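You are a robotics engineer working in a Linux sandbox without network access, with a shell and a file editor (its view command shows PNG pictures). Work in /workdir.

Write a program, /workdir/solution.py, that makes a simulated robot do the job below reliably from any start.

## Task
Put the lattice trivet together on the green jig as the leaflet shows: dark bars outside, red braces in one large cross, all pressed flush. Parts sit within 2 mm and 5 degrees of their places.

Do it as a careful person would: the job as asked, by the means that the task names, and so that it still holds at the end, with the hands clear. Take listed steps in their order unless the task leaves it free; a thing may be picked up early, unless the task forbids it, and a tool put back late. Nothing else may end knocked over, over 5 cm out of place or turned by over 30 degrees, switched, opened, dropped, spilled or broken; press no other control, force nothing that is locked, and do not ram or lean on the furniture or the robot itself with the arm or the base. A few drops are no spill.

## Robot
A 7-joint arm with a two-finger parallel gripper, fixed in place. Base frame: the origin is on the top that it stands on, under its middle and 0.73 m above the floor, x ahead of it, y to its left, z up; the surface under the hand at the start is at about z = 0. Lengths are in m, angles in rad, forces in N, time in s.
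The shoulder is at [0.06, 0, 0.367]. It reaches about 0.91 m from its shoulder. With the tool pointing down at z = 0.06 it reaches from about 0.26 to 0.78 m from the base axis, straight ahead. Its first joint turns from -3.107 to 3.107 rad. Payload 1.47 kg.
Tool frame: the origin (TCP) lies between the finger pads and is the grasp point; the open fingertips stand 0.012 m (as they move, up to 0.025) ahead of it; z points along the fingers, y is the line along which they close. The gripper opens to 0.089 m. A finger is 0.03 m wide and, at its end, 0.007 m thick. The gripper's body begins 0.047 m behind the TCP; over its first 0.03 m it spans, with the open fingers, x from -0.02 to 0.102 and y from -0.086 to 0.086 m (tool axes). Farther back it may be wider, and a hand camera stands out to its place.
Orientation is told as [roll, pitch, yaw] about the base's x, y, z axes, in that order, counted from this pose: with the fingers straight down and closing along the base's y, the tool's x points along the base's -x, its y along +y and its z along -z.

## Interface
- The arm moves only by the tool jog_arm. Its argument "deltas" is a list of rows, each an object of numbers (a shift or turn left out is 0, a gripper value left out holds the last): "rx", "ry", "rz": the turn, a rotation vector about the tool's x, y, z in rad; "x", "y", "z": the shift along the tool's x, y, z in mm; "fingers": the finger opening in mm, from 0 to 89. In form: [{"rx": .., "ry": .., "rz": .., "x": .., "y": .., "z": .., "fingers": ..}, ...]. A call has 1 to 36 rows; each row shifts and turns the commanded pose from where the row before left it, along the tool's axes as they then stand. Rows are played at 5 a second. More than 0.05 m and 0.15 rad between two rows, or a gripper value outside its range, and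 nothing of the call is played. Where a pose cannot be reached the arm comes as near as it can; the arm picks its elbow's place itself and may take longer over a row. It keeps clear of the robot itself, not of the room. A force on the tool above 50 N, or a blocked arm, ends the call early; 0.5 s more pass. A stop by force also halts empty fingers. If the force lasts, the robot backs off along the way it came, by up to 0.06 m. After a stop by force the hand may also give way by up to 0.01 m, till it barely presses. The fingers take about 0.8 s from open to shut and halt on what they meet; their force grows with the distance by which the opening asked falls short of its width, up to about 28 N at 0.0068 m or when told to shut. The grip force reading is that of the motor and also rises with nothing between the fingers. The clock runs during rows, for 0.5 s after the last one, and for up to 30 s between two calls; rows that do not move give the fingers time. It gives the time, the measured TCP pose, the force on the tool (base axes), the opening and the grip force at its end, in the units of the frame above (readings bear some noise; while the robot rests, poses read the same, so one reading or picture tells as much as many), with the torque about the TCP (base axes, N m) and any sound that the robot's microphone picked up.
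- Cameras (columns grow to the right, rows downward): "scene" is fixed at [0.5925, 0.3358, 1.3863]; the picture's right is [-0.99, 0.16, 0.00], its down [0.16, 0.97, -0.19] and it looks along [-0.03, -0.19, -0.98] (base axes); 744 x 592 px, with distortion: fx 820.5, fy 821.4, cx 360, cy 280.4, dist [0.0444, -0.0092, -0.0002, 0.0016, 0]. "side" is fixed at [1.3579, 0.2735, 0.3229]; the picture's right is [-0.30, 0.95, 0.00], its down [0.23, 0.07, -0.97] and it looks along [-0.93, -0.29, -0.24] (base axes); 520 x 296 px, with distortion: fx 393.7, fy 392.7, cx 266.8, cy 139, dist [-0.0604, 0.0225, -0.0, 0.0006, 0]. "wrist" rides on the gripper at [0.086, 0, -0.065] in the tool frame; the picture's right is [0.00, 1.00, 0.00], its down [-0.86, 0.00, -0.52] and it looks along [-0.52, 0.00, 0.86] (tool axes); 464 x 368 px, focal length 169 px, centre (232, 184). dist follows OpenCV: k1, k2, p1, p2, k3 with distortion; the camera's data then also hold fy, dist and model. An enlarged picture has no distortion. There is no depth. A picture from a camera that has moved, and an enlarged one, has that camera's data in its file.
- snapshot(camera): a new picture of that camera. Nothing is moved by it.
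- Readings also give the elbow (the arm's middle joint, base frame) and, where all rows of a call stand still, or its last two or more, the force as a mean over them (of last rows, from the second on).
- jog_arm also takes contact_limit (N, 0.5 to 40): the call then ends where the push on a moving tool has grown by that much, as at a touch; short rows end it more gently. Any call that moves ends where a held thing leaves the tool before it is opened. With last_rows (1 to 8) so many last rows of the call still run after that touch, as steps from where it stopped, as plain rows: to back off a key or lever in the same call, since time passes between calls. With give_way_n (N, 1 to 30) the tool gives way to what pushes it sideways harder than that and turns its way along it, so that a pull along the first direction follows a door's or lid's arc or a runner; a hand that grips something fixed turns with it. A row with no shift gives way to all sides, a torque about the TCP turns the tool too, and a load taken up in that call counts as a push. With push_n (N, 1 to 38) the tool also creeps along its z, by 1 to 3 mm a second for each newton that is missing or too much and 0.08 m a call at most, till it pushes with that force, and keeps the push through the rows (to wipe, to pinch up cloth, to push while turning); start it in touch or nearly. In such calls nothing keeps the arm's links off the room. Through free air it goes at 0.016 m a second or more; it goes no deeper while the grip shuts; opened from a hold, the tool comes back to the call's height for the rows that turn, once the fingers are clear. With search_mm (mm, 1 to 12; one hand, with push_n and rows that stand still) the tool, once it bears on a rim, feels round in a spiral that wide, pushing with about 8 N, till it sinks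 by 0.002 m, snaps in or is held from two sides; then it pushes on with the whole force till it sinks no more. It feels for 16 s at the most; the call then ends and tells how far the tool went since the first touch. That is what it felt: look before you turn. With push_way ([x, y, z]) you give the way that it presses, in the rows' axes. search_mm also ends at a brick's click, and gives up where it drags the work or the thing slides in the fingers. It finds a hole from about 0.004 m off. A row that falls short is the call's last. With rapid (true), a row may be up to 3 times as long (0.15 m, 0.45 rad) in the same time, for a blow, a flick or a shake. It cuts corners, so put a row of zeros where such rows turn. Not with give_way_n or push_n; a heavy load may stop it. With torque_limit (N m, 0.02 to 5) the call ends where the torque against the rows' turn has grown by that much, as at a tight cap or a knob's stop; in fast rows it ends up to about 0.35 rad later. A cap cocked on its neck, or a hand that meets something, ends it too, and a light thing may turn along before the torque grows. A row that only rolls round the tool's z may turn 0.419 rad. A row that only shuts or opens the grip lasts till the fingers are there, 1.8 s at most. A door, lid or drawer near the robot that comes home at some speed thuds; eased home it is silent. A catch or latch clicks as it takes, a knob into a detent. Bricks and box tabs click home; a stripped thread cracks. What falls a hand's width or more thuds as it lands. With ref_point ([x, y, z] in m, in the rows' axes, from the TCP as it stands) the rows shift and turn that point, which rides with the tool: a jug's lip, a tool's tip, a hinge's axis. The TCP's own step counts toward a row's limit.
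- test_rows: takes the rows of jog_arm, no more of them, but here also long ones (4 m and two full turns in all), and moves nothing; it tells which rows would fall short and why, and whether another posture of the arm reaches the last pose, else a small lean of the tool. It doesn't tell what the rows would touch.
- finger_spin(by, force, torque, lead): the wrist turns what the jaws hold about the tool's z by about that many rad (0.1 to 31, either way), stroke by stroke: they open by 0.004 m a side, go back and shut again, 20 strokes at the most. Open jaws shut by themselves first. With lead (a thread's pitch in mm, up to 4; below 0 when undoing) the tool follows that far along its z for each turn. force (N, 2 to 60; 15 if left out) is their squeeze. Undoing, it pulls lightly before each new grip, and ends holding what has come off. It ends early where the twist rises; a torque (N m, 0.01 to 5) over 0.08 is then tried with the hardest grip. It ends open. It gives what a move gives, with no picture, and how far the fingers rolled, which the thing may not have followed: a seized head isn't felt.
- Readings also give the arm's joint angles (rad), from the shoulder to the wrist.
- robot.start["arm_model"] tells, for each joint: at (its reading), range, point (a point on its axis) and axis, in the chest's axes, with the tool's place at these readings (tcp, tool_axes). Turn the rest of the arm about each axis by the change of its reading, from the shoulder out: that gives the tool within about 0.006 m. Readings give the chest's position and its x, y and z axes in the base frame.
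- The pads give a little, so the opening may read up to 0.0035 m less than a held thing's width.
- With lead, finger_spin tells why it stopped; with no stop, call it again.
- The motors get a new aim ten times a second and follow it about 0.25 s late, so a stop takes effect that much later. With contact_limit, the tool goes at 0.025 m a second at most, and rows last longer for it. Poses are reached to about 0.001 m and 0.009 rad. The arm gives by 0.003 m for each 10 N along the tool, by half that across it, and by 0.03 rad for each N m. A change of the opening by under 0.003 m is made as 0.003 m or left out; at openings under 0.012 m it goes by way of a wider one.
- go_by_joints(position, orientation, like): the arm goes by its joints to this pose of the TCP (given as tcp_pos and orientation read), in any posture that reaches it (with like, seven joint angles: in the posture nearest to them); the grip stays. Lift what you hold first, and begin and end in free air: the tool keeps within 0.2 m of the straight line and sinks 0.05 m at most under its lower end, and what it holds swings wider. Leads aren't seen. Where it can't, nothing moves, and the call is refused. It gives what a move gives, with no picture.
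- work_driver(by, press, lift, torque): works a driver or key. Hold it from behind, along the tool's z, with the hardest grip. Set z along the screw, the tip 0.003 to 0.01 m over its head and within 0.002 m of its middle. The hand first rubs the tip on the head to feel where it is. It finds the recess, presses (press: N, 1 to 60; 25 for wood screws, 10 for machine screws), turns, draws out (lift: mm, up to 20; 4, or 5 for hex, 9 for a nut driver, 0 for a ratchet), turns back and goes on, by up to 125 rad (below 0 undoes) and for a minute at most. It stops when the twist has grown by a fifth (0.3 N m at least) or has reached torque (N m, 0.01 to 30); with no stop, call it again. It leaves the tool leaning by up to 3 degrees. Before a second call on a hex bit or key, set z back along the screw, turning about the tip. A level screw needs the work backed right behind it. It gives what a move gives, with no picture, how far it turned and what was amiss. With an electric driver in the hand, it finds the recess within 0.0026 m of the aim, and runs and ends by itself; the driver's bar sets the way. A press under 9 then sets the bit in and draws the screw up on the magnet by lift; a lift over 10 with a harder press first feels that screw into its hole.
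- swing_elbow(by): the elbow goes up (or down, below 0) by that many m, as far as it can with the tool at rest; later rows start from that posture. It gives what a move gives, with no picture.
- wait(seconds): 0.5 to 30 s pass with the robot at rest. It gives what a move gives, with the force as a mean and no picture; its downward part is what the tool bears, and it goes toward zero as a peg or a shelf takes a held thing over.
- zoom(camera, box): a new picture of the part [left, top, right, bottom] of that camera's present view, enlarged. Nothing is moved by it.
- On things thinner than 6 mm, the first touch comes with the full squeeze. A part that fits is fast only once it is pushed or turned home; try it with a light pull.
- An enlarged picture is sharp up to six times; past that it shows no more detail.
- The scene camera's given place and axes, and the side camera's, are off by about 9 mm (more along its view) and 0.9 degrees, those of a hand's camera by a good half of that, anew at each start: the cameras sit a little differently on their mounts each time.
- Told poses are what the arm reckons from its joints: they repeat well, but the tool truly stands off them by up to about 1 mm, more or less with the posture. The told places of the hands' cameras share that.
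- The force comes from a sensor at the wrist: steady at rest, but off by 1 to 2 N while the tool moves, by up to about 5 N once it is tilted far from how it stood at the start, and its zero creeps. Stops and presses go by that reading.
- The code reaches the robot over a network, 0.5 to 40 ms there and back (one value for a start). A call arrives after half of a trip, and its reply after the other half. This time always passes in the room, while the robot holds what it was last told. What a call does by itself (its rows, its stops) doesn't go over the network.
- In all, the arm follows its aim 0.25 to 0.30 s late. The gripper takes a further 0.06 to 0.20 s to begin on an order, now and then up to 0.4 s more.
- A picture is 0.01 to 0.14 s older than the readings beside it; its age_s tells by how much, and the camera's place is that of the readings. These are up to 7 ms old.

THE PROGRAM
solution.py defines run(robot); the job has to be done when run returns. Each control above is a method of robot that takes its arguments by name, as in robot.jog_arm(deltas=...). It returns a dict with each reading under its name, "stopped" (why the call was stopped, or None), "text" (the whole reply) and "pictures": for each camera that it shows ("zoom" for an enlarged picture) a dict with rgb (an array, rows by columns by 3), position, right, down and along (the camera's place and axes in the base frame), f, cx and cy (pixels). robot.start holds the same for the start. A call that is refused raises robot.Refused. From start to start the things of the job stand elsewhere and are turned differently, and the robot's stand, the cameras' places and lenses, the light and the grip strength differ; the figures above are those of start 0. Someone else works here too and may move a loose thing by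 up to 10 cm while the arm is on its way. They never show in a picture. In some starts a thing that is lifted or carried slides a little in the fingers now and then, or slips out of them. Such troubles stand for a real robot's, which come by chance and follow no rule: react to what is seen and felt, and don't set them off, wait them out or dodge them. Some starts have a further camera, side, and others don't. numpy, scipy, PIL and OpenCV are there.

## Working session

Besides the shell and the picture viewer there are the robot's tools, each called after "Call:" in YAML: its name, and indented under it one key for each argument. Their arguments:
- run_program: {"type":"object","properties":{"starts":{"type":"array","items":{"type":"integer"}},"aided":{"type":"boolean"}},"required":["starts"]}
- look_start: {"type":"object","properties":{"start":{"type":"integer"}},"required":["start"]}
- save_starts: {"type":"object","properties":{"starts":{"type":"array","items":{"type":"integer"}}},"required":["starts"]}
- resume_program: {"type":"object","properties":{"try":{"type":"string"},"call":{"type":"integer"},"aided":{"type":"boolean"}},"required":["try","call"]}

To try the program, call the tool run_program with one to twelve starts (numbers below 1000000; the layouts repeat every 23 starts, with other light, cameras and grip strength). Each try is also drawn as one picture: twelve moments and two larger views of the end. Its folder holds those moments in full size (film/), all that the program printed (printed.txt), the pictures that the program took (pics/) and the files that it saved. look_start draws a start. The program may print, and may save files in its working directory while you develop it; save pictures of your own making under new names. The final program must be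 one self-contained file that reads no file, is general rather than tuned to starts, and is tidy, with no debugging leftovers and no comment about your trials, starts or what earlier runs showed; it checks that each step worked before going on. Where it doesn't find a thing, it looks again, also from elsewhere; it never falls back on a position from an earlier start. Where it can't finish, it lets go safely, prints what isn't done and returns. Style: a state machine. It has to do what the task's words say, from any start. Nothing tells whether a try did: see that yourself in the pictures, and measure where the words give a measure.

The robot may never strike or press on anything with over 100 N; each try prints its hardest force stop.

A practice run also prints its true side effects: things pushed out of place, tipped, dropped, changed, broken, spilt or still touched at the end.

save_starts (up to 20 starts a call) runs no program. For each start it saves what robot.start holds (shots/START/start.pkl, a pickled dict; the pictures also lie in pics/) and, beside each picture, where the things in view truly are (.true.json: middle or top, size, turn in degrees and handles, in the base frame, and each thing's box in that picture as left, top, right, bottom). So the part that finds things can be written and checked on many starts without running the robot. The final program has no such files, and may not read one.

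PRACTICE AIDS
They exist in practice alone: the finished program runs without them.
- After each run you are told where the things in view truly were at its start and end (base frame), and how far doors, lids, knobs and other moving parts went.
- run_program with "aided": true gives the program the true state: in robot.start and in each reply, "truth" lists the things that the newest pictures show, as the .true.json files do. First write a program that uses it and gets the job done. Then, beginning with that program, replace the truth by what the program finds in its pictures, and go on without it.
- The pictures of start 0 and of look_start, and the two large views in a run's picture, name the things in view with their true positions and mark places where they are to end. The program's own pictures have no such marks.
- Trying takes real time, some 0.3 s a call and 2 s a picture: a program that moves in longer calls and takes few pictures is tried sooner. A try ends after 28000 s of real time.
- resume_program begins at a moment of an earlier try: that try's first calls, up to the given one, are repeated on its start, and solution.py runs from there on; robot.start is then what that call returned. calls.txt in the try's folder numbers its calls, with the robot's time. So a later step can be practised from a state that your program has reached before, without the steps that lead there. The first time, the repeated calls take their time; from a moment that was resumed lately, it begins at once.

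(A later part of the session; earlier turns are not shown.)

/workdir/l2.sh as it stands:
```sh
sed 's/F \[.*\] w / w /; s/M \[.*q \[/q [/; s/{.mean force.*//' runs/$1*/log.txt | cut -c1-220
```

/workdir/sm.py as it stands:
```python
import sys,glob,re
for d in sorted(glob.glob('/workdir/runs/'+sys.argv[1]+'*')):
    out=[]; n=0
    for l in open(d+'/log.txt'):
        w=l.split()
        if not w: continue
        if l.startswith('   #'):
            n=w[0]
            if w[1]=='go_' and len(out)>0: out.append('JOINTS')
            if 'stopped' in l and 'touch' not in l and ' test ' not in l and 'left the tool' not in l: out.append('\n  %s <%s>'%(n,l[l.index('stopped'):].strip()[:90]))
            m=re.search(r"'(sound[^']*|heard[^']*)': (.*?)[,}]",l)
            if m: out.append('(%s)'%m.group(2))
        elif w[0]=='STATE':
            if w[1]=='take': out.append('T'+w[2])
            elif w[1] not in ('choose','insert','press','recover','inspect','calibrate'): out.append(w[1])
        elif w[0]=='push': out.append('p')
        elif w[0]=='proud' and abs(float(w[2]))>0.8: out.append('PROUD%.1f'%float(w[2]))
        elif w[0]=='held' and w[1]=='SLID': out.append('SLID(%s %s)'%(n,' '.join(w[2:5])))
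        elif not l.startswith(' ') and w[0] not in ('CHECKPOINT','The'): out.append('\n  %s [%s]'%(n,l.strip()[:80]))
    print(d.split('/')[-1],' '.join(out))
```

```bash
cd /workdir && ./l2.sh 036_start69 | grep -v "#" | head -150; python3 sm.py 036 | tail -30
```

```text
STATE calibrate 0
    jig 0.9382561535252398 [500.204   1.915  12.225] [ 0.    -0.    -3.141] [-6.603 -4.556  1.655] [-0.01  -0.006 -0.002]
    scene [  2.408 -16.756  20.115] [-0.002  0.002 -0.   ]
STATE survey 0
STATE choose 0
CHECKPOINT 33
STATE inspect 0
    refit light 0.6 0.155 1.0 [-0.645  1.055  0.226]
    id dark [331.4  67.2   6.1] [0.14  0.257 0.018 0.361]
STATE choose 0
CHECKPOINT 38
STATE inspect 0
    refit light 0.97 0.003 1.0 [-1.004  0.555  0.233]
    id dark [763.8 -39.2   5.1] [0.038 0.171 0.147 0.257]
STATE choose 0
CHECKPOINT 46
STATE take 0
    grasp [707.198  -0.059  30.893  -0.335  -0.      0.   ] 24 [-3.    -0.007 22.923]
    refit dark 0.94 0.001 1.0 [ 0.35  -0.146  0.189]
Setback: the fingers did not close on the part.
STATE recover 0
STATE survey 0
STATE choose 0
CHECKPOINT 62
STATE inspect 0
    refit red 1.0 0.092 1.0 [ 0.685 -0.353 -0.006]
    refit dark 0.72 0.087 1.0 [-0.764  0.836 -0.007]
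    id dark [759.2 110.4   6.7] [0.075 0.301 0.175 0.24 ]
STATE choose 0
CHECKPOINT 70
STATE take 0
    grasp [680.973   0.161  30.876  -0.122  -0.      0.001] 24 [-26.      0.01   22.923]
    refit dark 0.95 0.001 1.0 [ 0.032  0.027 -0.199]
    held same  0.88 0.97 1.33 ends 1.0 [25.915 -0.18  22.865] d [-0.292 -0.18   0.336] [ -0.003 -10.189   1.251]
STATE insert 0
STATE set_down 0
    held same  0.85 0.92 1.18 ends 1.0 [25.82  -0.171 22.807] d [1.189 0.016 0.277] [-0.023 -9.244  0.5  ]
    down -0.36572987478801267
STATE choose 0
CHECKPOINT 88
STATE take 0
    grasp [533.      0.404  31.149  -0.      0.      0.   ] 24 [ 3.    -0.    22.923]
    refit dark 0.94 0.002 1.0 [ 0.272 -0.184  0.155]
    held same  0.8 0.79 -0.2 ends 1.0 [-3.454 -0.29  22.168] d [ 0.253 -0.29  -0.232] [-0.139 -0.045 -0.208]
STATE insert 0
    held same  0.84 0.92 1.78 ends 1.0 [-3.17  -0.229 23.042] d [0.435 0.053 0.667] [  0.04  -11.314   0.613]
    lattice 0.91 [ 0.207 -0.466  0.12 ] [ 0.008  0.015 -0.167]
    err [ 0.079 -0.06  -9.576] [ 0.044 -5.329  0.025] release 0.0
    above 0.07610699152401423 [-0.058 -0.034] [-0.001 -0.009]
STATE press 0
    proud 12 -0.10057438409113217
    refit dark 0.93 0.005 1.0 [0.166 0.38  0.135]
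STATE choose 1
CHECKPOINT 113
STATE inspect 1
    id dark [801.3  21.2   5.1] [0.042 0.186 0.162 0.272]
STATE choose 1
CHECKPOINT 121
STATE take 1
    grasp [694.128   0.058  31.016  -0.47   -0.      0.   ] 24 [52.    -0.002 22.923]
    refit dark 0.92 0.003 1.0 [-0.048 -0.118 -0.09 ]
    held same  0.9 0.9 0.96 ends 1.0 [51.512 -0.118 22.988] d [-0.626 -0.118  0.522] [ 0.286 -4.49   2.346]
STATE insert 1
STATE set_down 1
    held same  0.93 0.85 0.61 ends 1.0 [50.777 -0.165 22.536] d [-1.017 -0.02   0.073] [ 0.17   5.439 -1.453]
    down -0.11112997915448375
STATE choose 1
CHECKPOINT 139
STATE take 1
    grasp [533.      0.404  31.149  -0.      0.      0.   ] 24 [-3.    -0.    22.923]
    refit dark 0.94 0.001 1.0 [-0.212  0.836  0.14 ]
    held same  0.83 0.87 0.59 ends 1.0 [-2.348 -0.229 23.515] d [-0.177 -0.229  0.169] [-0.119 -4.271 -1.136]
STATE insert 1
    held same  0.85 0.86 0.8 ends 1.0 [-2.261 -0.227 23.577] d [0.251 0.01  0.244] [-0.049 -5.594  0.511]
    lattice 0.89 [ 0.275 -0.18   0.051] [ 0.143 -0.149  0.258]
    err [ 0.727 -0.228 -9.596] [-1.815 -5.266  2.627] release 0.0
    above 4.193615456070951 [-0.451 -0.009] [ 0.05  -0.011]
      push 1.4936154560709483 [-0.327 -0.015] [ 0.11   0.15  -0.081]
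    above 0.2936154560709454 [-0.216 -0.018] [ 0.084 -0.019]
STATE press 1
    proud 12 -0.10057438409113217
    refit dark 0.92 0.003 1.0 [0.092 0.354 0.15 ]
STATE choose 2
CHECKPOINT 166
STATE inspect 2
    refit light 0.56 0.127 1.0 [-0.104  1.207  0.058]
    id light [273.5  72.5   5.6] [0.159 0.116 0.013 0.227]
STATE choose 2
CHECKPOINT 171
STATE inspect 2
    refit red 0.87 0.001 1.0 [-0.331  2.902  0.322]
    id light [ 720.2 -110.5    6.1] [0.026 0.297 0.132 0.215]
STATE choose 2
CHECKPOINT 176
STATE take 2
    grasp [672.823  -0.168  31.335   0.242  -0.001  -0.   ] 24 [ 3.     0.03  22.923]
    refit light 0.92 0.013 1.0 [ 0.232 -0.223 -0.12 ]
    held same  0.85 0.9 1.25 ends 1.0 [-3.497 -0.193 22.807] d [-0.154 -0.193  0.506] [-0.056 -7.629 -0.809]
STATE insert 2
    held same  0.88 0.92 0.75 ends 1.0 [-3.363 -0.176 22.627] d [-0.071  0.032  0.327] [ 0.029 -4.357  0.37 ]
    lattice 0.75 [ 0.274 -0.442  0.045] [0.225 0.322 0.127]
    err [-0.337  0.58  -8.83 ] [ 0.287 -0.17  -1.326] release 0.0
    above 0.22976532942062988 [0.814 0.08 ] [ 0.024 -0.   ]
STATE press 2
    proud 12 -0.0005743840911378584
    refit light 0.94 0.001 1.0 [ 0.063 -0.1    0.027]
STATE choose 3
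CHECKPOINT 201
STATE inspect 3
    refit dark 0.51 0.115 1.0 [-2.334  1.6   -0.562]
    id light [227.9  30.4   5.7] [0.162 0.111 0.013 0.217]
STATE choose 3
CHECKPOINT 206
STATE inspect 3
    id light [594.1 291.3   6.2] [0.023 0.314 0.129 0.226]
STATE choose 3
CHECKPOINT 211
STATE take 3
    grasp [610.423   0.495  31.276  -0.302  -0.      0.001] 24 [ 3.     0.009 22.923]
    refit light 0.97 0.011 1.0 [ 0.333  0.189 -0.141]
    held same  0.86 0.89 0.99 ends 1.0 [-3.387 -0.177 23.203] d [-0.168 -0.177  0.324] [ 0.095 -6.756  0.009]
STATE insert 3
    held same  0.91 0.89 0.71 ends 1.0 [-3.281 -0.14  23.071] d [-0.165  0.054  0.2  ] [ 0.063 -5.171 -0.203]
    lattice 0.84 [ 0.122 -0.015  0.053] [-0.09   0.25  -0.013]
    err [ 0.408 -0.115 -9.644] [ 7.047 -1.248 -1.273] release 0.0
    above -0.1545881341931974 [-0.32  -0.032] [-0.02   0.069]
STATE press 3
    proud 12 -0.10057438409113217
    refit light 0.94 0.002 1.0 [ 0.647  0.336 -0.095]
STATE choose 4
CHECKPOINT 236
STATE take 4
    grasp [279.843   0.252  33.61    1.509   0.      0.001] 24 [ 3.    -0.032 25.423]
    refit dark 1.0 0.001 1.0 [ 0.024 -0.226  0.153]
    held same  0.98 0.99 0.7 ends 1.0 [-2.716 -0.172 25.52 ] d [ 0.19  -0.172  0.158] [-0.022 -5.52   0.529]
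STATE insert 4
    held same  0.95 0.95 0.37 ends 1.0 [-2.719 -0.181 25.378] d [ 0.073 -0.012  0.016] [ 0.004 -3.592 -0.055]
    lattice 0.9 [ 0.129 -0.038  0.305] [ 0.153 -0.095 -0.761]
    err [  0.162  -0.455 -19.801] [ 3.933 -0.558 -1.744] release 0.0
    above -0.19928845306250054 [0.088 1.204] [0.019 0.029]
STATE press 4
    proud 12 -0.0005743840911378584
    refit dark 0.89 0.001 1.0 [-0.053 -0.089  0.022]
STATE choose 5
CHECKPOINT 261
STATE inspect 5
    id dark [176.4 124.4   5.2] [0.162 0.165 0.023 0.256]
STATE choose 5
CHECKPOINT 266
STATE take 5
  #654 [Setback: the arm did not arrive (None).] survey 
  #657 [Setback: there is no free way.] survey 
  #666 [Setback: there is no free way.] survey 
  #673 [Setback: there is no free way.] survey 
  #678 [Setback: there is no free way.] survey 
  #681 [Setback: there is no free way.] survey 
  #690 [Setback: there is no free way.] survey 
  #697 [Setback: there is no free way.] survey 
  #702 [Setback: there is no free way.] survey 
  #705 [Setback: there is no free way.] survey 
  #714 [Setback: there is no free way.] survey 
  #721 [Setback: there is no free way.] survey 
  #726 [Setback: there is no free way.] survey 
  #729 [Setback: there is no free way.] survey 
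  #738 [Setback: there is no free way.] survey 
  #745 [Setback: there is no free way.] survey 
  #750 [Setback: there is no free way.] survey 
  #753 [Setback: there is no free way.] survey 
  #762 [Setback: there is no free way.] survey 
  #769 [Setback: there is no free way.] survey 
  #774 [Setback: there is no free way.] 
  #774 [Not done: corner brace] 
  #776 [placed 13 real 841 cpu 59 calls 776 pics 239 t 1018]
036_start81 survey T0 p JOINTS rescue T1 
  #116 [Setback: the part is not where it was.] rescue T1 
  #139 [Setback: the part is not where it was.] rescue T1 
  #162 [Setback: the part is not where it was.] rescue T1 
  #185 [Setback: the part is not where it was.] JOINTS rescue T1 
  #211 [Setback: the part is not where it was.] rescue T1 find_again survey T1 p T2 T3 set_down T3 T4 T5 set_down JOINTS T5 T6 set_down T6 p T7 set_down T7 T8 T9 make_room find_again survey roll_over T9 make_room find_again survey roll_over T9 set_down roll_over T9 T10 T11 p T12 p T13 press_all finish 
  #834 [placed 14 real 981 cpu 94 calls 835 pics 264 t 1286]
```

View /workdir/runs/036_start69/film.png

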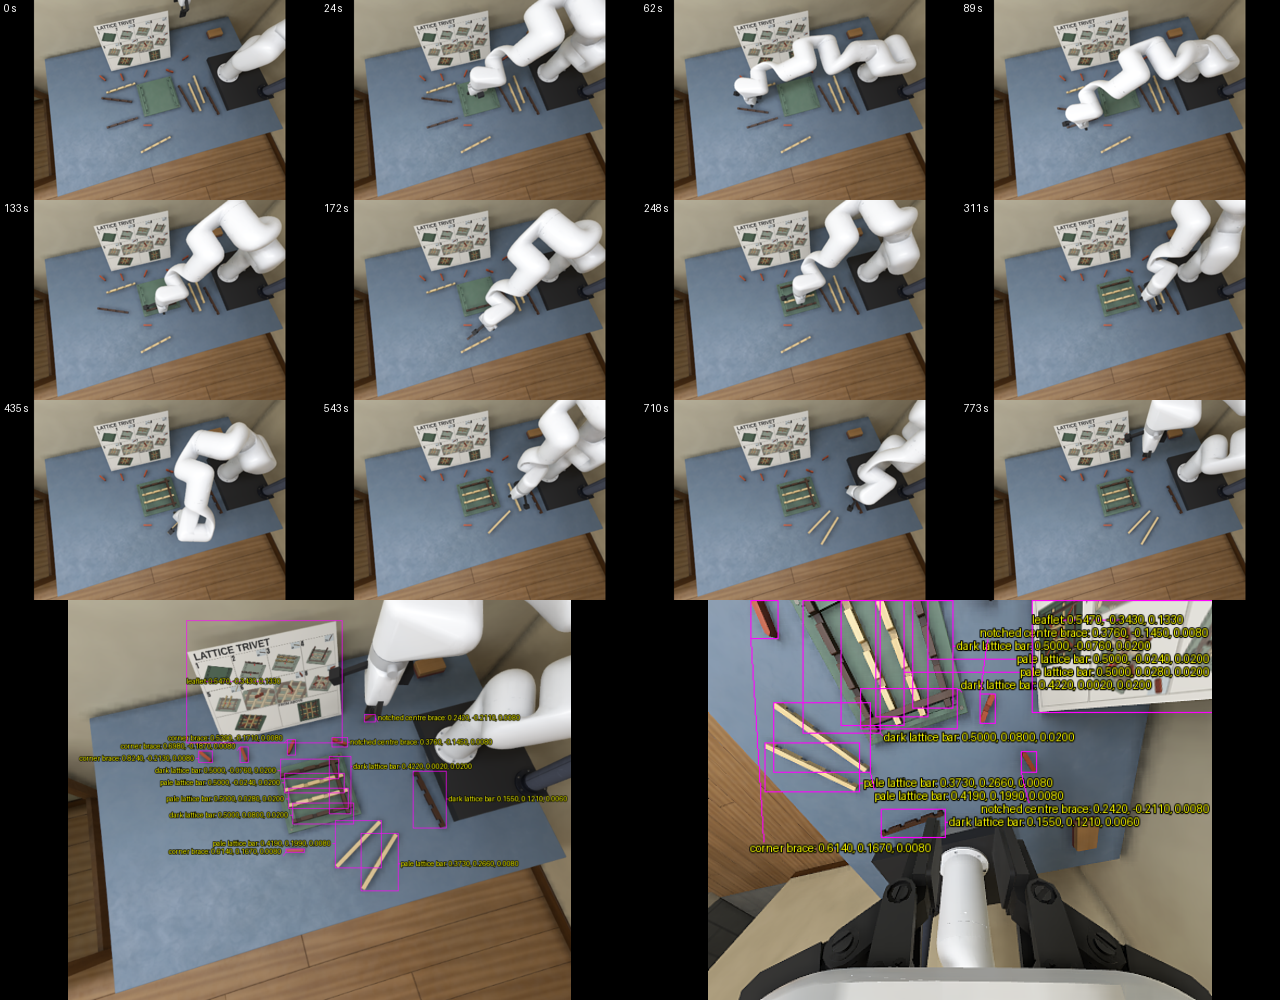

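```bash
cd /workdir && ./l2.sh 036_start69 | awk '/CHECKPOINT 266/{f=1} f' | grep -v "refit\|held same" | cut -c1-190 | head -130
```

```text
CHECKPOINT 266
STATE take 5
   #268 jog n13  [201.3  67.2  64.4]  w 20.8 q [-0.1  0.   0.5  3.1  0.6  0.4  1.3] t 353.4  
    grasp [149.083   0.493  32.248  -1.961   0.227   0.217] 21 [-54.889  -6.245  24.201]
   #271 jog n11  [196.7  68.9  47.1]  w 20.8 q [-0.1  0.1  0.5  3.1  0.6  0.2  1.2] t 356.4  
   #272 jog n10 {'contact_limit': 6} [191.5  70.9  31.8]  w 20.8 q [-0.1  0.3  0.5  3.   0.7  0.1  1.2] t 358.9  
   #273 jog n1  [191.5  70.9  31.7]  w 12.1 q [-0.1  0.3  0.5  3.   0.7  0.1  1.2] t 360.1  
   #274 jog n7  [192.1  70.9  62.1]  w 0.0 q [-0.1  0.   0.5  3.1  0.7  0.3  1.3] t 361.6 stopped in row 6: the held thing left the tool; the commanded pose is now the measured one 
Setback: the part has slipped out of the fingers.
STATE recover 5
   #275 jog n6  [191.5  70.8 109.3]  w 0.0 q [-0.1 -0.4  0.5  3.1  0.6  0.7  1.3] t 363.4  
STATE survey 5
   #277 jog n22  [336.2 117.6 350.1]  w 0.0 q [ 0.2 -0.6  0.2  2.5  0.1  1.2 -0.1] t 368.3  
STATE choose 5
CHECKPOINT 281
STATE search 5
   #283 jog n9  [346.9 -87.4 349.6]  w 0.0 q [-0.2 -0.6 -0.1  2.5 -0.1  1.2  0.1] t 371.3  
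STATE choose 5
CHECKPOINT 287
STATE inspect 5
   #289 jog n16  [174.4 203.9 101. ]  w 23.9 q [ 0.2  0.1  0.8  2.7 -0.   0.7  1.7] t 375.8  
    id dark [155.1 121.7   6. ] [0.231 0.034 0.107 0.194]
STATE choose 5
CHECKPOINT 292
STATE roll_over 5
STATE take 5
STATE make_room 5
   #294 jog n26  [229.7  69.8  62.8]  w 23.9 q [-0.1  0.1  0.4  3.  -1.   0.3 -0.2] t 383.9  
    grasp [180.4     0.346  29.668   1.235  -0.245   0.086] 24 [30.857 -0.001 21.259]
   #297 jog n12  [230.2  64.3  45.4]  w 23.9 q [-0.1  0.2  0.4  3.  -1.3  0.3  0. ] t 387.1  
   #298 jog n11 {'contact_limit': 6} [229.9  61.2  29.8]  w 23.9 q [-0.1  0.3  0.4  2.9 -1.5  0.4  0.2] t 389.9  
   #299 jog n1  [229.9  61.2  29.7]  w 12.1 q [-0.1  0.3  0.4  2.9 -1.5  0.4  0.2] t 391.0  
   #300 jog n7  [229.9  60.7  59. ]  w 12.1 q [-0.1  0.1  0.4  3.  -1.2  0.3 -0.1] t 393.0  
STATE set_down 5
   #304 jog n33  [446.2 212.7  48.3]  w 12.1 q [ 0.2  0.6  0.3  2.1 -0.3  0.7  0.2] t 401.0  
   #307 jog n1  [446.3 212.7  48.4]  w 12.1 q [ 0.2  0.6  0.3  2.1 -0.3  0.7  0.2] t 402.0  
   #308 jog n15 {'contact_limit': 4} [446.7 213.2  43.6]  w 0.0 q [ 0.2  0.6  0.3  2.1 -0.3  0.7  0.2] t 403.7 stopped in row 5: the held thing left the tool; the commanded pose is now the m
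Setback: the part has slipped out of the fingers.
STATE recover 5
   #309 jog n7  [446.4 214.  108.9]  w 0.0 q [ 0.2  0.5  0.3  2.1 -0.2  0.9  0.1] t 405.7  
STATE choose 5
CHECKPOINT 309
STATE rescue 5
   #311 jog n9  [334.9 341.1 219.5]  w 23.9 q [ 0.4  0.1  0.5  2.3 -0.   0.8  0.4] t 408.1  
   #314 jog n12  [501.   44.5 219.6]  w 23.9 q [-0.1  0.1  0.2  2.3 -0.   0.8 -0.4] t 411.2  
   #317 jog n13  [251.5 231.1 218.8]  w 23.9 q [ 0.5 -0.5  0.4  2.8  0.3  0.8 -0.6] t 414.4  
    stray 3008 481.68960000000004
    id light [418.9 197.4   9.3] [0.119 0.136 0.162 0.139 0.02  0.127 0.138 0.115]
    stray at [418.999 197.339  10.479] 0.000699587527028555 [418.874 197.235   8.685] [-0.001  0.004 -1.   ] 0.01997331295013729
   #320 jog n16  [403.3  69.6  60.7]  w 23.9 q [ 0.7  0.3 -0.5  2.7  2.6  0.5 -2.8] t 420.9  
   #323 jog n13  [306.7 244.4  60.6]  w 23.9 q [ 2.   0.6 -0.9  2.6  3.1  0.3 -2.2] t 424.1  
   #326 jog n22  [449.  226.2  95.1]  w 23.9 q [ 0.3  0.8  0.4  1.7  2.7 -0.8 -1.2] t 429.2  
    stray 3011 481.68960000000004
    id light [418.7 197.2   8.7] [0.144 0.207 0.171 0.155 0.047 0.222 0.194 0.172]
    stray at [418.658 197.544  10.201] -0.0011009183512479127 [418.747 197.448   8.397] [-0.001  0.003 -1.   ] 0.046612427410246
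    off 248.63758551497594
STATE take 5
   #329 jog n16  [421.2 199.4  69.1]  w 23.9 q [-0.   0.9  0.8  1.9  2.2 -0.8 -2.4] t 435.5  
    grasp [412.508   0.503  35.318   0.001  -0.003   0.001] 24 [ 3.     0.091 26.923]
   #332 jog n11  [421.6 199.1  51. ]  w 23.9 q [-0.   0.9  0.8  1.9  2.2 -0.7 -2.3] t 438.4  
   #333 jog n10 {'contact_limit': 6} [421.3 199.   35. ]  w 23.9 q [ 0.   0.9  0.7  1.9  2.2 -0.7 -2.3] t 441.0  
   #334 jog n1  [421.3 198.8  35.1]  w 12.1 q [ 0.   0.9  0.7  1.9  2.2 -0.7 -2.3] t 442.4  
   #335 jog n8  [421.3 199.2  65.2]  w 12.1 q [-0.   0.9  0.8  1.9  2.3 -0.8 -2.4] t 444.6  
STATE set_down 5
   #339 jog n9  [421.8 199.8  54.4]  w 12.1 q [-0.   0.9  0.8  1.9  2.2 -0.7 -2.4] t 447.5  
   #342 jog n1  [421.8 199.8  54.5]  w 12.1 q [-0.   0.9  0.8  1.9  2.2 -0.7 -2.4] t 448.5  
   #343 jog n15 {'contact_limit': 4} [421.5 200.5  35.2]  w 12.1 q [ 0.   0.9  0.7  1.9  2.2 -0.7 -2.3] t 451.5 stopped in row 12: touch 
    down 0.28034544037237197
   #344 jog n4  [421.5 200.5  35.2]  w 20.8 q [ 0.   0.9  0.7  1.9  2.2 -0.7 -2.3] t 453.1  
   #345 jog n6  [421.4 199.8  69.2]  w 21.1 q [-0.   0.9  0.8  1.9  2.3 -0.8 -2.4] t 454.8  
STATE choose 5
   #347 jog n12  [418.4   1.6 349.5]  w 20.8 q [-1.1  0.5  1.5  1.9  2.7 -1.3 -2.6] t 457.8  
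   #348 go_ n0  [420.1   0.9 350. ]  w 21.1 q [ 0.  -0.4  0.   2.4  0.   1.2 -0. ] t 461.7  
CHECKPOINT 348
STATE press_all 5
   #350 jog n12  [578.3  80.2  82.6]  w 21.1 q [ 0.1  0.6  0.   2.  -0.1  0.5  0.2] t 464.7  
   #351 jog n6  [578.  80.  66.]  w 0.0 q [ 0.1  0.6  0.   2.  -0.1  0.5  0.2] t 466.4  
   #352 jog n16 {'contact_limit': 12} [578.4  79.9  52.4]  w 0.0 q [ 0.1  0.7  0.   2.  -0.1  0.5  0.2] t 469.9 stopped in row 15: touch 
    proud 12 -0.10057438409113217
   #353 jog n6  [578.4  80.   82.8]  w 0.0 q [ 0.1  0.6  0.   2.  -0.1  0.5  0.2] t 471.7  
   #355 jog n7  [422.2  80.1  82.8]  w 0.0 q [ 0.2  0.3  0.1  2.6 -0.1  0.3  0.3] t 473.7  
   #356 jog n6  [422.   80.3  65.4]  w 0.0 q [ 0.2  0.3  0.   2.6 -0.1  0.2  0.3] t 475.4  
   #357 jog n16 {'contact_limit': 12} [422.5  80.4  52.5]  w 0.0 q [ 0.2  0.4  0.   2.6 -0.1  0.2  0.3] t 478.8 stopped in row 14: touch 
    proud 12 -0.0005743840911378584
   #358 jog n5  [422.   79.9  82.1]  w 0.0 q [ 0.2  0.3  0.1  2.6 -0.1  0.3  0.3] t 480.4  
   #360 jog n10  [578.2 -76.   82.2]  w 0.0 q [-0.2  0.6  0.   2.  -0.   0.5 -0.1] t 482.9  
   #361 jog n6  [577.9 -76.2  65.3]  w 0.0 q [-0.2  0.6  0.   2.  -0.   0.5 -0.1] t 484.7  
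   #362 jog n16 {'contact_limit': 12} [577.9 -75.9  52.4]  w 0.0 q [-0.2  0.7  0.   2.  -0.   0.5 -0.1] t 488.1 stopped in row 14: touch 
    proud 12 -0.10057438409113217
   #363 jog n6  [577.9 -76.1  83. ]  w 0.0 q [-0.2  0.6  0.   2.  -0.   0.5 -0.1] t 489.9  
   #365 jog n7  [421.9 -75.7  82.7]  w 0.0 q [-0.2  0.3  0.   2.6 -0.   0.3 -0.2] t 491.8  
   #366 jog n6  [421.5 -75.7  65.2]  w 0.0 q [-0.2  0.3  0.   2.6 -0.   0.2 -0.2] t 493.6  
   #367 jog n16 {'contact_limit': 12} [422.5 -76.1  52.5]  w 0.0 q [-0.2  0.4  0.   2.6 -0.   0.2 -0.2] t 496.9 stopped in row 14: touch 
    proud 12 -0.0005743840911378584
   #368 jog n5  [421.9 -75.9  82.4]  w 0.0 q [-0.2  0.3  0.   2.6 -0.   0.3 -0.2] t 498.5  
   #370 jog n9  [578.4  27.9  81.7]  w 0.0 q [ 0.   0.6  0.   2.  -0.   0.5  0.1] t 500.9  
   #371 jog n6  [577.9  28.3  65.1]  w 0.0 q [ 0.   0.6  0.   2.  -0.   0.5  0.1] t 502.6  
   #372 jog n16 {'contact_limit': 12} [578.5  28.5  52.4]  w 0.0 q [ 0.   0.6  0.   2.  -0.   0.5  0.1] t 506.2 stopped in row 15: touch 
    proud 12 -0.10057438409113217
   #373 jog n6  [578.7  28.5  82.5]  w 0.0 q [ 0.   0.6  0.   2.  -0.   0.5  0.1] t 508.0  
   #375 jog n7  [422.6  28.4  82.4]  w 0.0 q [ 0.   0.2  0.   2.6 -0.   0.3  0.1] t 510.0  
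   #376 jog n6  [422.8  28.3  65.5]  w 0.0 q [ 0.   0.3  0.   2.6 -0.   0.2  0.1] t 511.7  
   #377 jog n16 {'contact_limit': 12} [422.4  28.2  52.4]  w 0.0 q [ 0.   0.4  0.   2.6 -0.1  0.2  0.1] t 515.0 stopped in row 14: touch 
    proud 12 -0.10057438409113217
   #378 jog n6  [422.7  28.4  82.9]  w 0.0 q [ 0.   0.2  0.   2.6 -0.   0.3  0.1] t 516.8  
   #380 jog n8  [578.6 -24.1  82.7]  w 0.0 q [-0.1  0.6  0.   2.  -0.   0.5 -0. ] t 519.0  
   #381 jog n6  [578.4 -23.8  66.2]  w 0.0 q [-0.1  0.6  0.   2.  -0.   0.5 -0. ] t 520.8  
   #382 jog n16 {'contact_limit': 12} [578.9 -23.8  52.3]  w 0.0 q [-0.1  0.6  0.   2.  -0.   0.5 -0. ] t 524.2 stopped in row 15: touch 
    proud 12 -0.2005743840911407
   #383 jog n6  [578.4 -23.6  83. ]  w 0.0 q [-0.1  0.6  0.   2.  -0.   0.5 -0. ] t 526.0  
   #385 jog n7  [422.6 -23.6  82.9]  w 0.0 q [-0.1  0.2  0.   2.6 -0.   0.3 -0. ] t 527.9  
   #386 jog n6  [422.5 -23.5  65.8]  w 0.0 q [-0.1  0.3  0.   2.6 -0.   0.2 -0. ] t 529.7  
   #387 jog n16 {'contact_limit': 12} [423.  -23.6  52.5]  w 0.0 q [-0.1  0.4  0.   2.6 -0.   0.2 -0. ] t 533.1 stopped in row 14: touch 
    proud 12 -0.0005743840911378584
   #388 jog n5  [422.6 -23.6  82. ]  w 0.0 q [-0.1  0.2  0.   2.6 -0.   0.3 -0. ] t 534.7  
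STATE choose 5
CHECKPOINT 388
STATE roll_over 5
STATE take 5
STATE make_room 5
   #390 jog n18  [275.9  76.8  67.8]  w 23.9 q [ 0.   0.1  0.2  3.  -0.6  0.  -0.9] t 540.1  
    grasp [228.129   0.338  33.584   1.301  -0.      0.   ] 24 [ 3.     0.001 25.423]
   #393 jog n12  [274.7  74.5  50.4]  w 23.9 q [ 0.4  0.2 -0.3  3.  -0.7 -0.1 -0.8] t 543.3  
   #394 jog n10 {'contact_limit': 6} [274.7  74.9  34.5]  w 23.9 q [ 0.5  0.3 -0.4  3.  -0.7 -0.2 -0.8] t 545.9  
   #395 jog n1  [274.7  74.9  34.5]  w 12.1 q [ 0.5  0.3 -0.4  3.  -0.7 -0.2 -0.8] t 547.1  
   #396 jog n7  [274.5  74.4  64.3]  w 12.1 q [ 0.1  0.1  0.   3.  -0.6  0.  -0.9] t 549.0  
STATE set_down 5
   #400 jog n23  [373.  266.7  55.1]  w 12.1 q [ 0.5  0.4  0.2  2.4 -0.3  0.3  0.2] t 555.2  
   #403 jog n1  [375.4 267.2  54.4]  w 12.1 q [ 0.5  0.4  0.2  2.4 -0.3  0.3  0.2] t 556.2  
   #404 jog n15 {'contact_limit': 4} [375.3 267.5  36.7]  w 12.1 q [ 0.5  0.5  0.2  2.4 -0.3  0.2  0.2] t 559.1 stopped in row 12: touch 
```

```bash
cd /workdir && python3 sm.py 036 | grep -v "no free way" | cut -c1-330 | head -70
```

```text
036_start30 survey T0 T1 T2 T3 T4 JOINTS rescue T5 set_down press_all T5 T6 p p T7 T8 T9 
  #408 [Setback: the part is not where it was.] survey T9 T10 T11 T12 T13 set_down T13 press_all finish 
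  #636 [placed 14 real 741 cpu 49 calls 637 pics 187 t 947]
036_start69 survey JOINTS T0 
  #55 [Setback: the fingers did not close on the part.] survey JOINTS T0 set_down T0 JOINTS T1 set_down T1 p T2 T3 T4 T5 
  #274 [Setback: the part has slipped out of the fingers.] survey search roll_over T5 make_room set_down 
  #308 [Setback: the part has slipped out of the fingers.] rescue T5 set_down JOINTS press_all roll_over T5 make_room set_down roll_over T5 make_room T5 make_room 
  #406 [Setback: a part cannot be gripped where it lies.] survey roll_over T5 make_room 
  #415 [Setback: a part cannot be gripped where it lies.] survey roll_over T5 make_room 
  #427 [Setback: a part cannot be gripped where it lies.] survey search search roll_over T5 make_room 
  #481 [Setback: a part cannot be gripped where it lies.] survey roll_over T5 make_room 
  #493 [Setback: a part cannot be gripped where it lies.] survey roll_over T5 make_room 
  #505 [Setback: a part cannot be gripped where it lies.] survey search rescue survey roll_over T5 make_room 
  #532 [Setback: a part cannot be gripped where it lies.] survey roll_over T5 make_room 
  #544 [Setback: a part cannot be gripped where it lies.] survey roll_over T5 make_room 
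  #556 [Setback: a part cannot be gripped where it lies.] survey search roll_over T5 make_room 
  #574 [Setback: a part cannot be gripped where it lies.] survey roll_over T5 make_room 
  #586 [Setback: a part cannot be gripped where it lies.] survey roll_over T5 make_room 
  #598 [Setback: a part cannot be gripped where it lies.] survey search search 
  #646 [Not done: upper dark bar, upper light bar, upper light bar, lower middle brace, ] 
  #652 [placed 5 real 664 cpu 84 calls 652 pics 295 t 773]
036_start70 survey JOINTS T0 p T1 p T2 p p T3 set_down T3 p T4 T5 p T6 T7 T8 T9 T10 T11 T12 T13 press_all finish 
  #552 [placed 14 real 614 cpu 39 calls 553 pics 166 t 823]
036_start72 survey T0 T1 p p T2 JOINTS T3 set_down T3 T4 rescue T5 set_down press_all T5 T6 p T7 set_down T7 T8 JOINTS T9 set_down 
  #461 [Setback: the part has slipped out of the fingers.] rescue T9 set_down press_all roll_over T9 T10 T11 T12 T13 set_down T13 press_all finish 
  #790 [placed 14 real 887 cpu 60 calls 791 pics 208 t 1236]
036_start74 survey T0 p p p T1 T2 T3 p T4 
  #188 [Setback: the part has slipped out of the fingers.] rescue T4 set_down press_all JOINTS JOINTS T4 set_down T4 T5 set_down roll_over roll_over T5 T6 T7 T8 T9 
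  #497 <stopped in row 1: the force on the tool passed its limit at 50 N (the readings are from af> 
  #499 [Setback: the fingers did not close on the part.] survey roll_over T9 make_room find_again survey roll_over T9 
  #545 [Setback: the fingers did not close on the part.] survey roll_over T9 set_down roll_over JOINTS T9 T10 T11 set_down T11 T12 T13 press_all finish 
  #799 [placed 14 real 908 cpu 59 calls 800 pics 230 t 1262]
036_start76 survey T0 T1 p T2 T3 T4 p p p JOINTS T5 p T6 T7 T8 T9 T10 T11 T12 T13 set_down T13 press_all finish 
  #543 [placed 14 real 627 cpu 40 calls 544 pics 162 t 804]
036_start79 survey T0 p T1 p p T2 p T3 set_down T3 T4 T5 T6 T7 p T8 T9 T10 T11 T12 set_down JOINTS T12 T13 
  #466 [Setback: the fingers did not close on the part.] survey T13 
  #485 [Setback: the fingers did not close on the part.] survey T13 make_room T13 make_room find_again survey JOINTS roll_over T13 make_room find_again survey roll_over T13 make_room find_again survey roll_over T13 make_room find_again survey roll_over T13 make_room find_again survey roll_over T13 make_room find_again survey rol
  #654 [Setback: the arm did not arrive (None).] survey 
  #774 [Not done: corner brace] 
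  #776 [placed 13 real 841 cpu 59 calls 776 pics 239 t 1018]
036_start81 survey T0 p JOINTS rescue T1 
  #116 [Setback: the part is not where it was.] rescue T1 
  #139 [Setback: the part is not where it was.] rescue T1 
  #162 [Setback: the part is not where it was.] rescue T1 
  #185 [Setback: the part is not where it was.] JOINTS rescue T1 
  #211 [Setback: the part is not where it was.] rescue T1 find_again survey T1 p T2 T3 set_down T3 T4 T5 set_down JOINTS T5 T6 set_down T6 p T7 set_down T7 T8 T9 make_room find_again survey roll_over T9 make_room find_again survey roll_over T9 set_down roll_over T9 T10 T11 p T12 p T13 press_all finish 
  #834 [placed 14 real 981 cpu 94 calls 835 pics 264 t 1286]
```

```bash
cd /workdir && ./l2.sh 036_start79 | awk '/STATE choose 13/{f=1} f' | cut -c1-170 | head -110; cat t14.py
```

```text
STATE choose 13
CHECKPOINT 454
STATE inspect 13
   #456 jog n15  [ 769.6 -253.4  100.8]  w 24.0 q [-0.2  1.1 -0.3  1.1  0.3  0.7  1.6] t 647.6  
    id red [ 804.9 -368.     4.6] [0.018 0.234 0.076 0.258 0.055 0.273]
STATE choose 13
CHECKPOINT 458
STATE take 13
   #460 jog n19  [ 768.3 -349.4   57.6]  w 68.0 q [-0.5  1.3  0.   1.  -0.1  0.3  0.1] t 652.8  
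    grasp [806.971  -0.459  27.53   -0.012  -0.007  -0.52 ] 68 [ 0.    21.787 20.082]
    refit red 1.0 0.001 1.0 [-0.175  0.069  0.517]
   #462 jog n12  [ 776.5 -354.7   42.3]  w 68.0 q [-0.5  1.4  0.   0.9 -0.1  0.4  0.1] t 655.8  
   #463 jog n11 {'contact_limit': 6} [ 783.2 -357.9   28.3]  w 68.0 q [-0.5  1.5  0.   0.7 -0.1  0.4  0.1] t 658.5  
   #464 jog n1  [ 782.5 -358.    27.8]  w 0.0 q [-0.5  1.5  0.   0.7 -0.1  0.4  0.1] t 660.5  
   #465 jog n4  [ 782.9 -358.2   27.7]  w 68.0 q [-0.5  1.5  0.   0.7 -0.1  0.4  0.1] t 662.4  
   #466 jog n6  [ 767.8 -350.5   57.6]  w 68.0 q [-0.5  1.3  0.   1.  -0.1  0.3  0.1] t 664.1  
Setback: the fingers did not close on the part.
STATE recover 13
   #467 jog n6  [ 768.1 -350.5  110.7]  w 68.0 q [-0.5  1.1  0.   1.1 -0.1  0.4  0.1] t 665.9  
STATE survey 13
   #469 jog n27  [ 105.7 -295.7  350.8]  w 68.0 q [-1.4 -0.6 -0.   2.5 -0.   1.2  0. ] t 672.1  
STATE choose 13
CHECKPOINT 473
STATE inspect 13
   #475 jog n28  [ 771.3 -262.   101.2]  w 23.7 q [-0.4  1.1  0.1  1.1 -0.2  0.7  1.8] t 678.8  
    id red [ 811.1 -377.1    4.5] [0.017 0.235 0.079 0.253 0.059 0.282]
STATE choose 13
CHECKPOINT 477
STATE take 13
   #479 jog n20  [ 774.6 -359.    55.4]  w 67.5 q [-0.7  1.3  0.3  1.  -0.7  0.2  0.4] t 684.2  
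    grasp [820.362  -0.465  27.557   0.025   0.017  -0.65 ] 68 [-0.    18.142 20.282]
    refit red 0.64 0.002 1.0 [-0.488 -0.131  0.719]
   #481 jog n12  [ 784.3 -364.6   42.2]  w 67.5 q [-0.7  1.4  0.3  0.9 -0.7  0.3  0.3] t 687.2  
   #482 jog n11 {'contact_limit': 6} [ 792.8 -368.9   28.5]  w 67.5 q [-0.6  1.6  0.4  0.7 -0.7  0.3  0.3] t 690.0  
   #483 jog n1  [ 793.2 -368.8   28.3]  w 0.0 q [-0.6  1.6  0.4  0.7 -0.7  0.3  0.3] t 691.5  
   #484 jog n4  [ 793.2 -369.    28.8]  w 68.5 q [-0.6  1.6  0.4  0.7 -0.7  0.3  0.3] t 693.7  
   #485 jog n6  [ 774.1 -360.    55.7]  w 68.5 q [-0.7  1.3  0.3  1.  -0.7  0.2  0.4] t 695.4  
Setback: the fingers did not close on the part.
STATE recover 13
   #486 jog n6  [ 774.2 -359.6  108.6]  w 68.5 q [-0.7  1.2  0.3  1.1 -0.8  0.2  0.4] t 697.1  
STATE survey 13
   #488 jog n18  [345.2 -91.9 349.3]  w 68.5 q [-1.1 -0.8  0.6  2.5  0.4  1.3 -0.4] t 701.3  
STATE choose 13
CHECKPOINT 492
STATE inspect 13
   #494 jog n19  [ 785.6 -265.1  101.2]  w 24.0 q [-0.6  1.3  0.5  0.9 -0.6  0.8  1.9] t 706.3  
    id red [ 822.6 -379.2    4.5] [0.02  0.237 0.081 0.254 0.061 0.282]
STATE choose 13
CHECKPOINT 496
STATE take 13
STATE make_room 13
STATE take 13
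STATE make_room 13
    drag [832.907  -0.461  36.164   1.571  -0.     -0.88 ] [-80.437  40.373   0.   ] [ 821.089 -377.705    7.302]
   #498 jog n34  [ 805.9 -370.8   58.4]  w 0.0 q [-0.7  1.6  0.5  0.7 -1.4  0.1 -0.7] t 715.1  
   #499 jog n20 {'contact_limit': 3} [ 806.3 -370.6   34.7]  w 0.0 q [-0.7  1.7  0.5  0.6 -1.3  0.1 -0.9] t 719.6  
   #500 jog n20 {'contact_limit': 12, 'push_n': 4, 'push_way': [np.float64(2.5208355246364528e-17), np.float64(-0.7707388788989696), np.float64(0.6371511441985804)]} [ 76
   #501 jog n5  [ 760.5 -348.3   49.7]  w 0.0 q [-0.7  1.4  0.2  0.9 -2.2 -0.   0.4] t 724.1  
STATE find_again 13
STATE survey 13
   #503 jog n30  [ 217.7 -255.9  350.5]  w 0.0 q [ 0.4  0.6 -1.9  2.1 -2.5 -1.3  2.4] t 730.7  
STATE choose 13
   #509 jog n7  [ 331.2 -237.7  349.6]  w 0.0 q [ 0.4  0.7 -1.7  1.9 -2.4 -1.4  2.4] t 733.2  
   #510 go_ n0  [ 330.8 -236.7  349.7]  w 0.0 q [-0.7 -0.4 -0.   2.4 -0.   1.2  0. ] t 738.2  
CHECKPOINT 510
STATE inspect 13
   #512 jog n20  [ 707.2 -417.8   99.8]  w 24.0 q [-0.7  1.2  0.1  0.9 -0.1  0.7 -1.6] t 742.8  
    id red [ 822.8 -379.7    4.2] [0.129 0.012 0.17  0.061 0.166 0.076]
STATE choose 13
CHECKPOINT 514
STATE roll_over 13
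STATE take 13
STATE make_room 13
    drag [836.678  -0.462  31.679  -1.571   0.     -0.75 ] [-80.575  40.096   0.   ] [ 822.842 -379.673    4.145]
   #516 jog n34  [ 809.  -372.2   53.2]  w 0.0 q [-0.3  1.6 -0.3  0.7  0.7  0.2  1.2] t 750.9  
   #517 jog n20 {'contact_limit': 3} [ 809.3 -373.4   30.6]  w 0.0 q [-0.4  1.7 -0.4  0.4  0.6  0.3  1.4] t 755.1 stopped in row 18: touch 
   #518 jog n21 {'contact_limit': 12, 'push_n': 4, 'push_way': [np.float64(8.36698202513242e-17), np.float64(0.6816387600233345), np.float64(0.731688868873821)]} [ 731.8 
   #519 jog n6  [ 729.5 -332.6   43.8]  w 0.0 q [-0.5  1.2  0.2  1.4  0.7 -0.2  0.7] t 761.6  
STATE find_again 13
STATE survey 13
   #521 jog n29  [354.1  53.5 349.8]  w 0.0 q [ 0.5 -0.6 -0.3  2.5 -0.2  1.3  0.2] t 768.0  
STATE choose 13
CHECKPOINT 525
STATE inspect 13
   #527 jog n23  [ 785.2 -267.3  101.7]  w 24.0 q [-0.1  1.3 -0.5  0.9  0.5  0.8  1.5] t 773.6  
    id red [ 822.8 -381.     4.3] [0.129 0.006 0.17  0.055 0.167 0.07 ]
STATE choose 13
CHECKPOINT 529
STATE roll_over 13
STATE take 13
STATE make_room 13
    drag [837.252  -0.463  31.783  -1.571   0.     -0.75 ] [-80.689  39.865   0.   ] [ 822.794 -381.055    4.248]
   #531 jog n10  [ 808.9 -373.7   54.5]  w 0.0 q [-0.3  1.5 -0.3  0.7  0.6  0.2  1.2] t 777.0  
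   #532 jog n20 {'contact_limit': 3} [ 809.5 -374.7   30.4]  w 0.0 q [-0.4  1.7 -0.3  0.4  0.5  0.3  1.4] t 781.6  
   #533 jog n20 {'contact_limit': 12, 'push_n': 4, 'push_way': [np.float64(-1.6527416007433987e-16), np.float64(0.6816387600233337), np.float64(0.7316888688738203)]} [ 73
   #534 jog n5  [ 728.1 -333.8   45.1]  w 0.0 q [-0.5  1.2  0.2  1.4  0.7 -0.2  0.8] t 787.7  
STATE find_again 13
STATE survey 13
   #536 jog n29  [ 105.2 -296.5  350.8]  w 0.0 q [-0.7 -0.7 -0.6  2.5 -0.4  1.3  0.4] t 794.0  
STATE choose 13
CHECKPOINT 540
STATE inspect 13
   #542 jog n28  [ 784.9 -268.2  100.3]  w 24.0 q [-0.2  1.2 -0.4  0.9  0.4  0.8  1.5] t 800.6  
    id red [ 823.  -382.1    4.3] [0.126 0.008 0.167 0.057 0.165 0.071]
STATE choose 13
CHECKPOINT 544
STATE roll_over 13
STATE take 13
STATE make_room 13
    drag [837.911  -0.464  31.777  -1.571   0.     -0.75 ] [-80.762  39.718   0.   ] [ 822.993 -382.13     4.244]
exec(open('lib.py').read())
import types
def rebuild(run,n):
    c=checks(run)[n]
    arm=Arm.__new__(Arm); vars(arm).update(c['arm']); arm.try_out=lambda p:(True,True); arm.first_pictures={k:dict(p,rgb=np.zeros(p['shape'],np.uint8)) for k,p in c['first'].items()}
    bench=Bench(arm); vars(bench).update({k:v for k,v in c['bench'].items() if not(isinstance(v,str))}); bench.arm=arm
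    return arm,bench,Handler(arm,bench)
if __name__=='__main__':
    arm,bench,h=rebuild('023_start55',547)
    for p in bench.loose: print(p.colour,p.place,np.degrees(heading_of(p.pose)),p.known)
    print('jig',bench.jig.place,'leaflet',bench.furniture[1].place,np.degrees(heading_of(bench.furniture[1].pose)))
    part=[p for p in bench.loose if p.known and p.place[1]<-660][0]
    G=list(grasps(part,6.0,(bench.ground,bench.jig.place[2]+16)))
    print(len(G),'in reach')
    R=[g for g in G if h.may_work(g,part)]; print(len(R),'roomy')
    for g in G[:6]: print(polar(g.pose),clearance(hand_at(g.pose,g.opening),bench.furniture[1:],100),clearance(hand_at(g.pose,g.opening),bench.solids(part),100))
    K=list(rakes(part)); print(len(K),'rakes',sum(h.has_room(k[0],0,part) for k in K))
    s=h.way_out(part); print('way',s)
    T=list(touches(part)); print(len(T),'touches',sum(h.has_room(shifted(t,(0,0,1)),0,part) for t in T))
```

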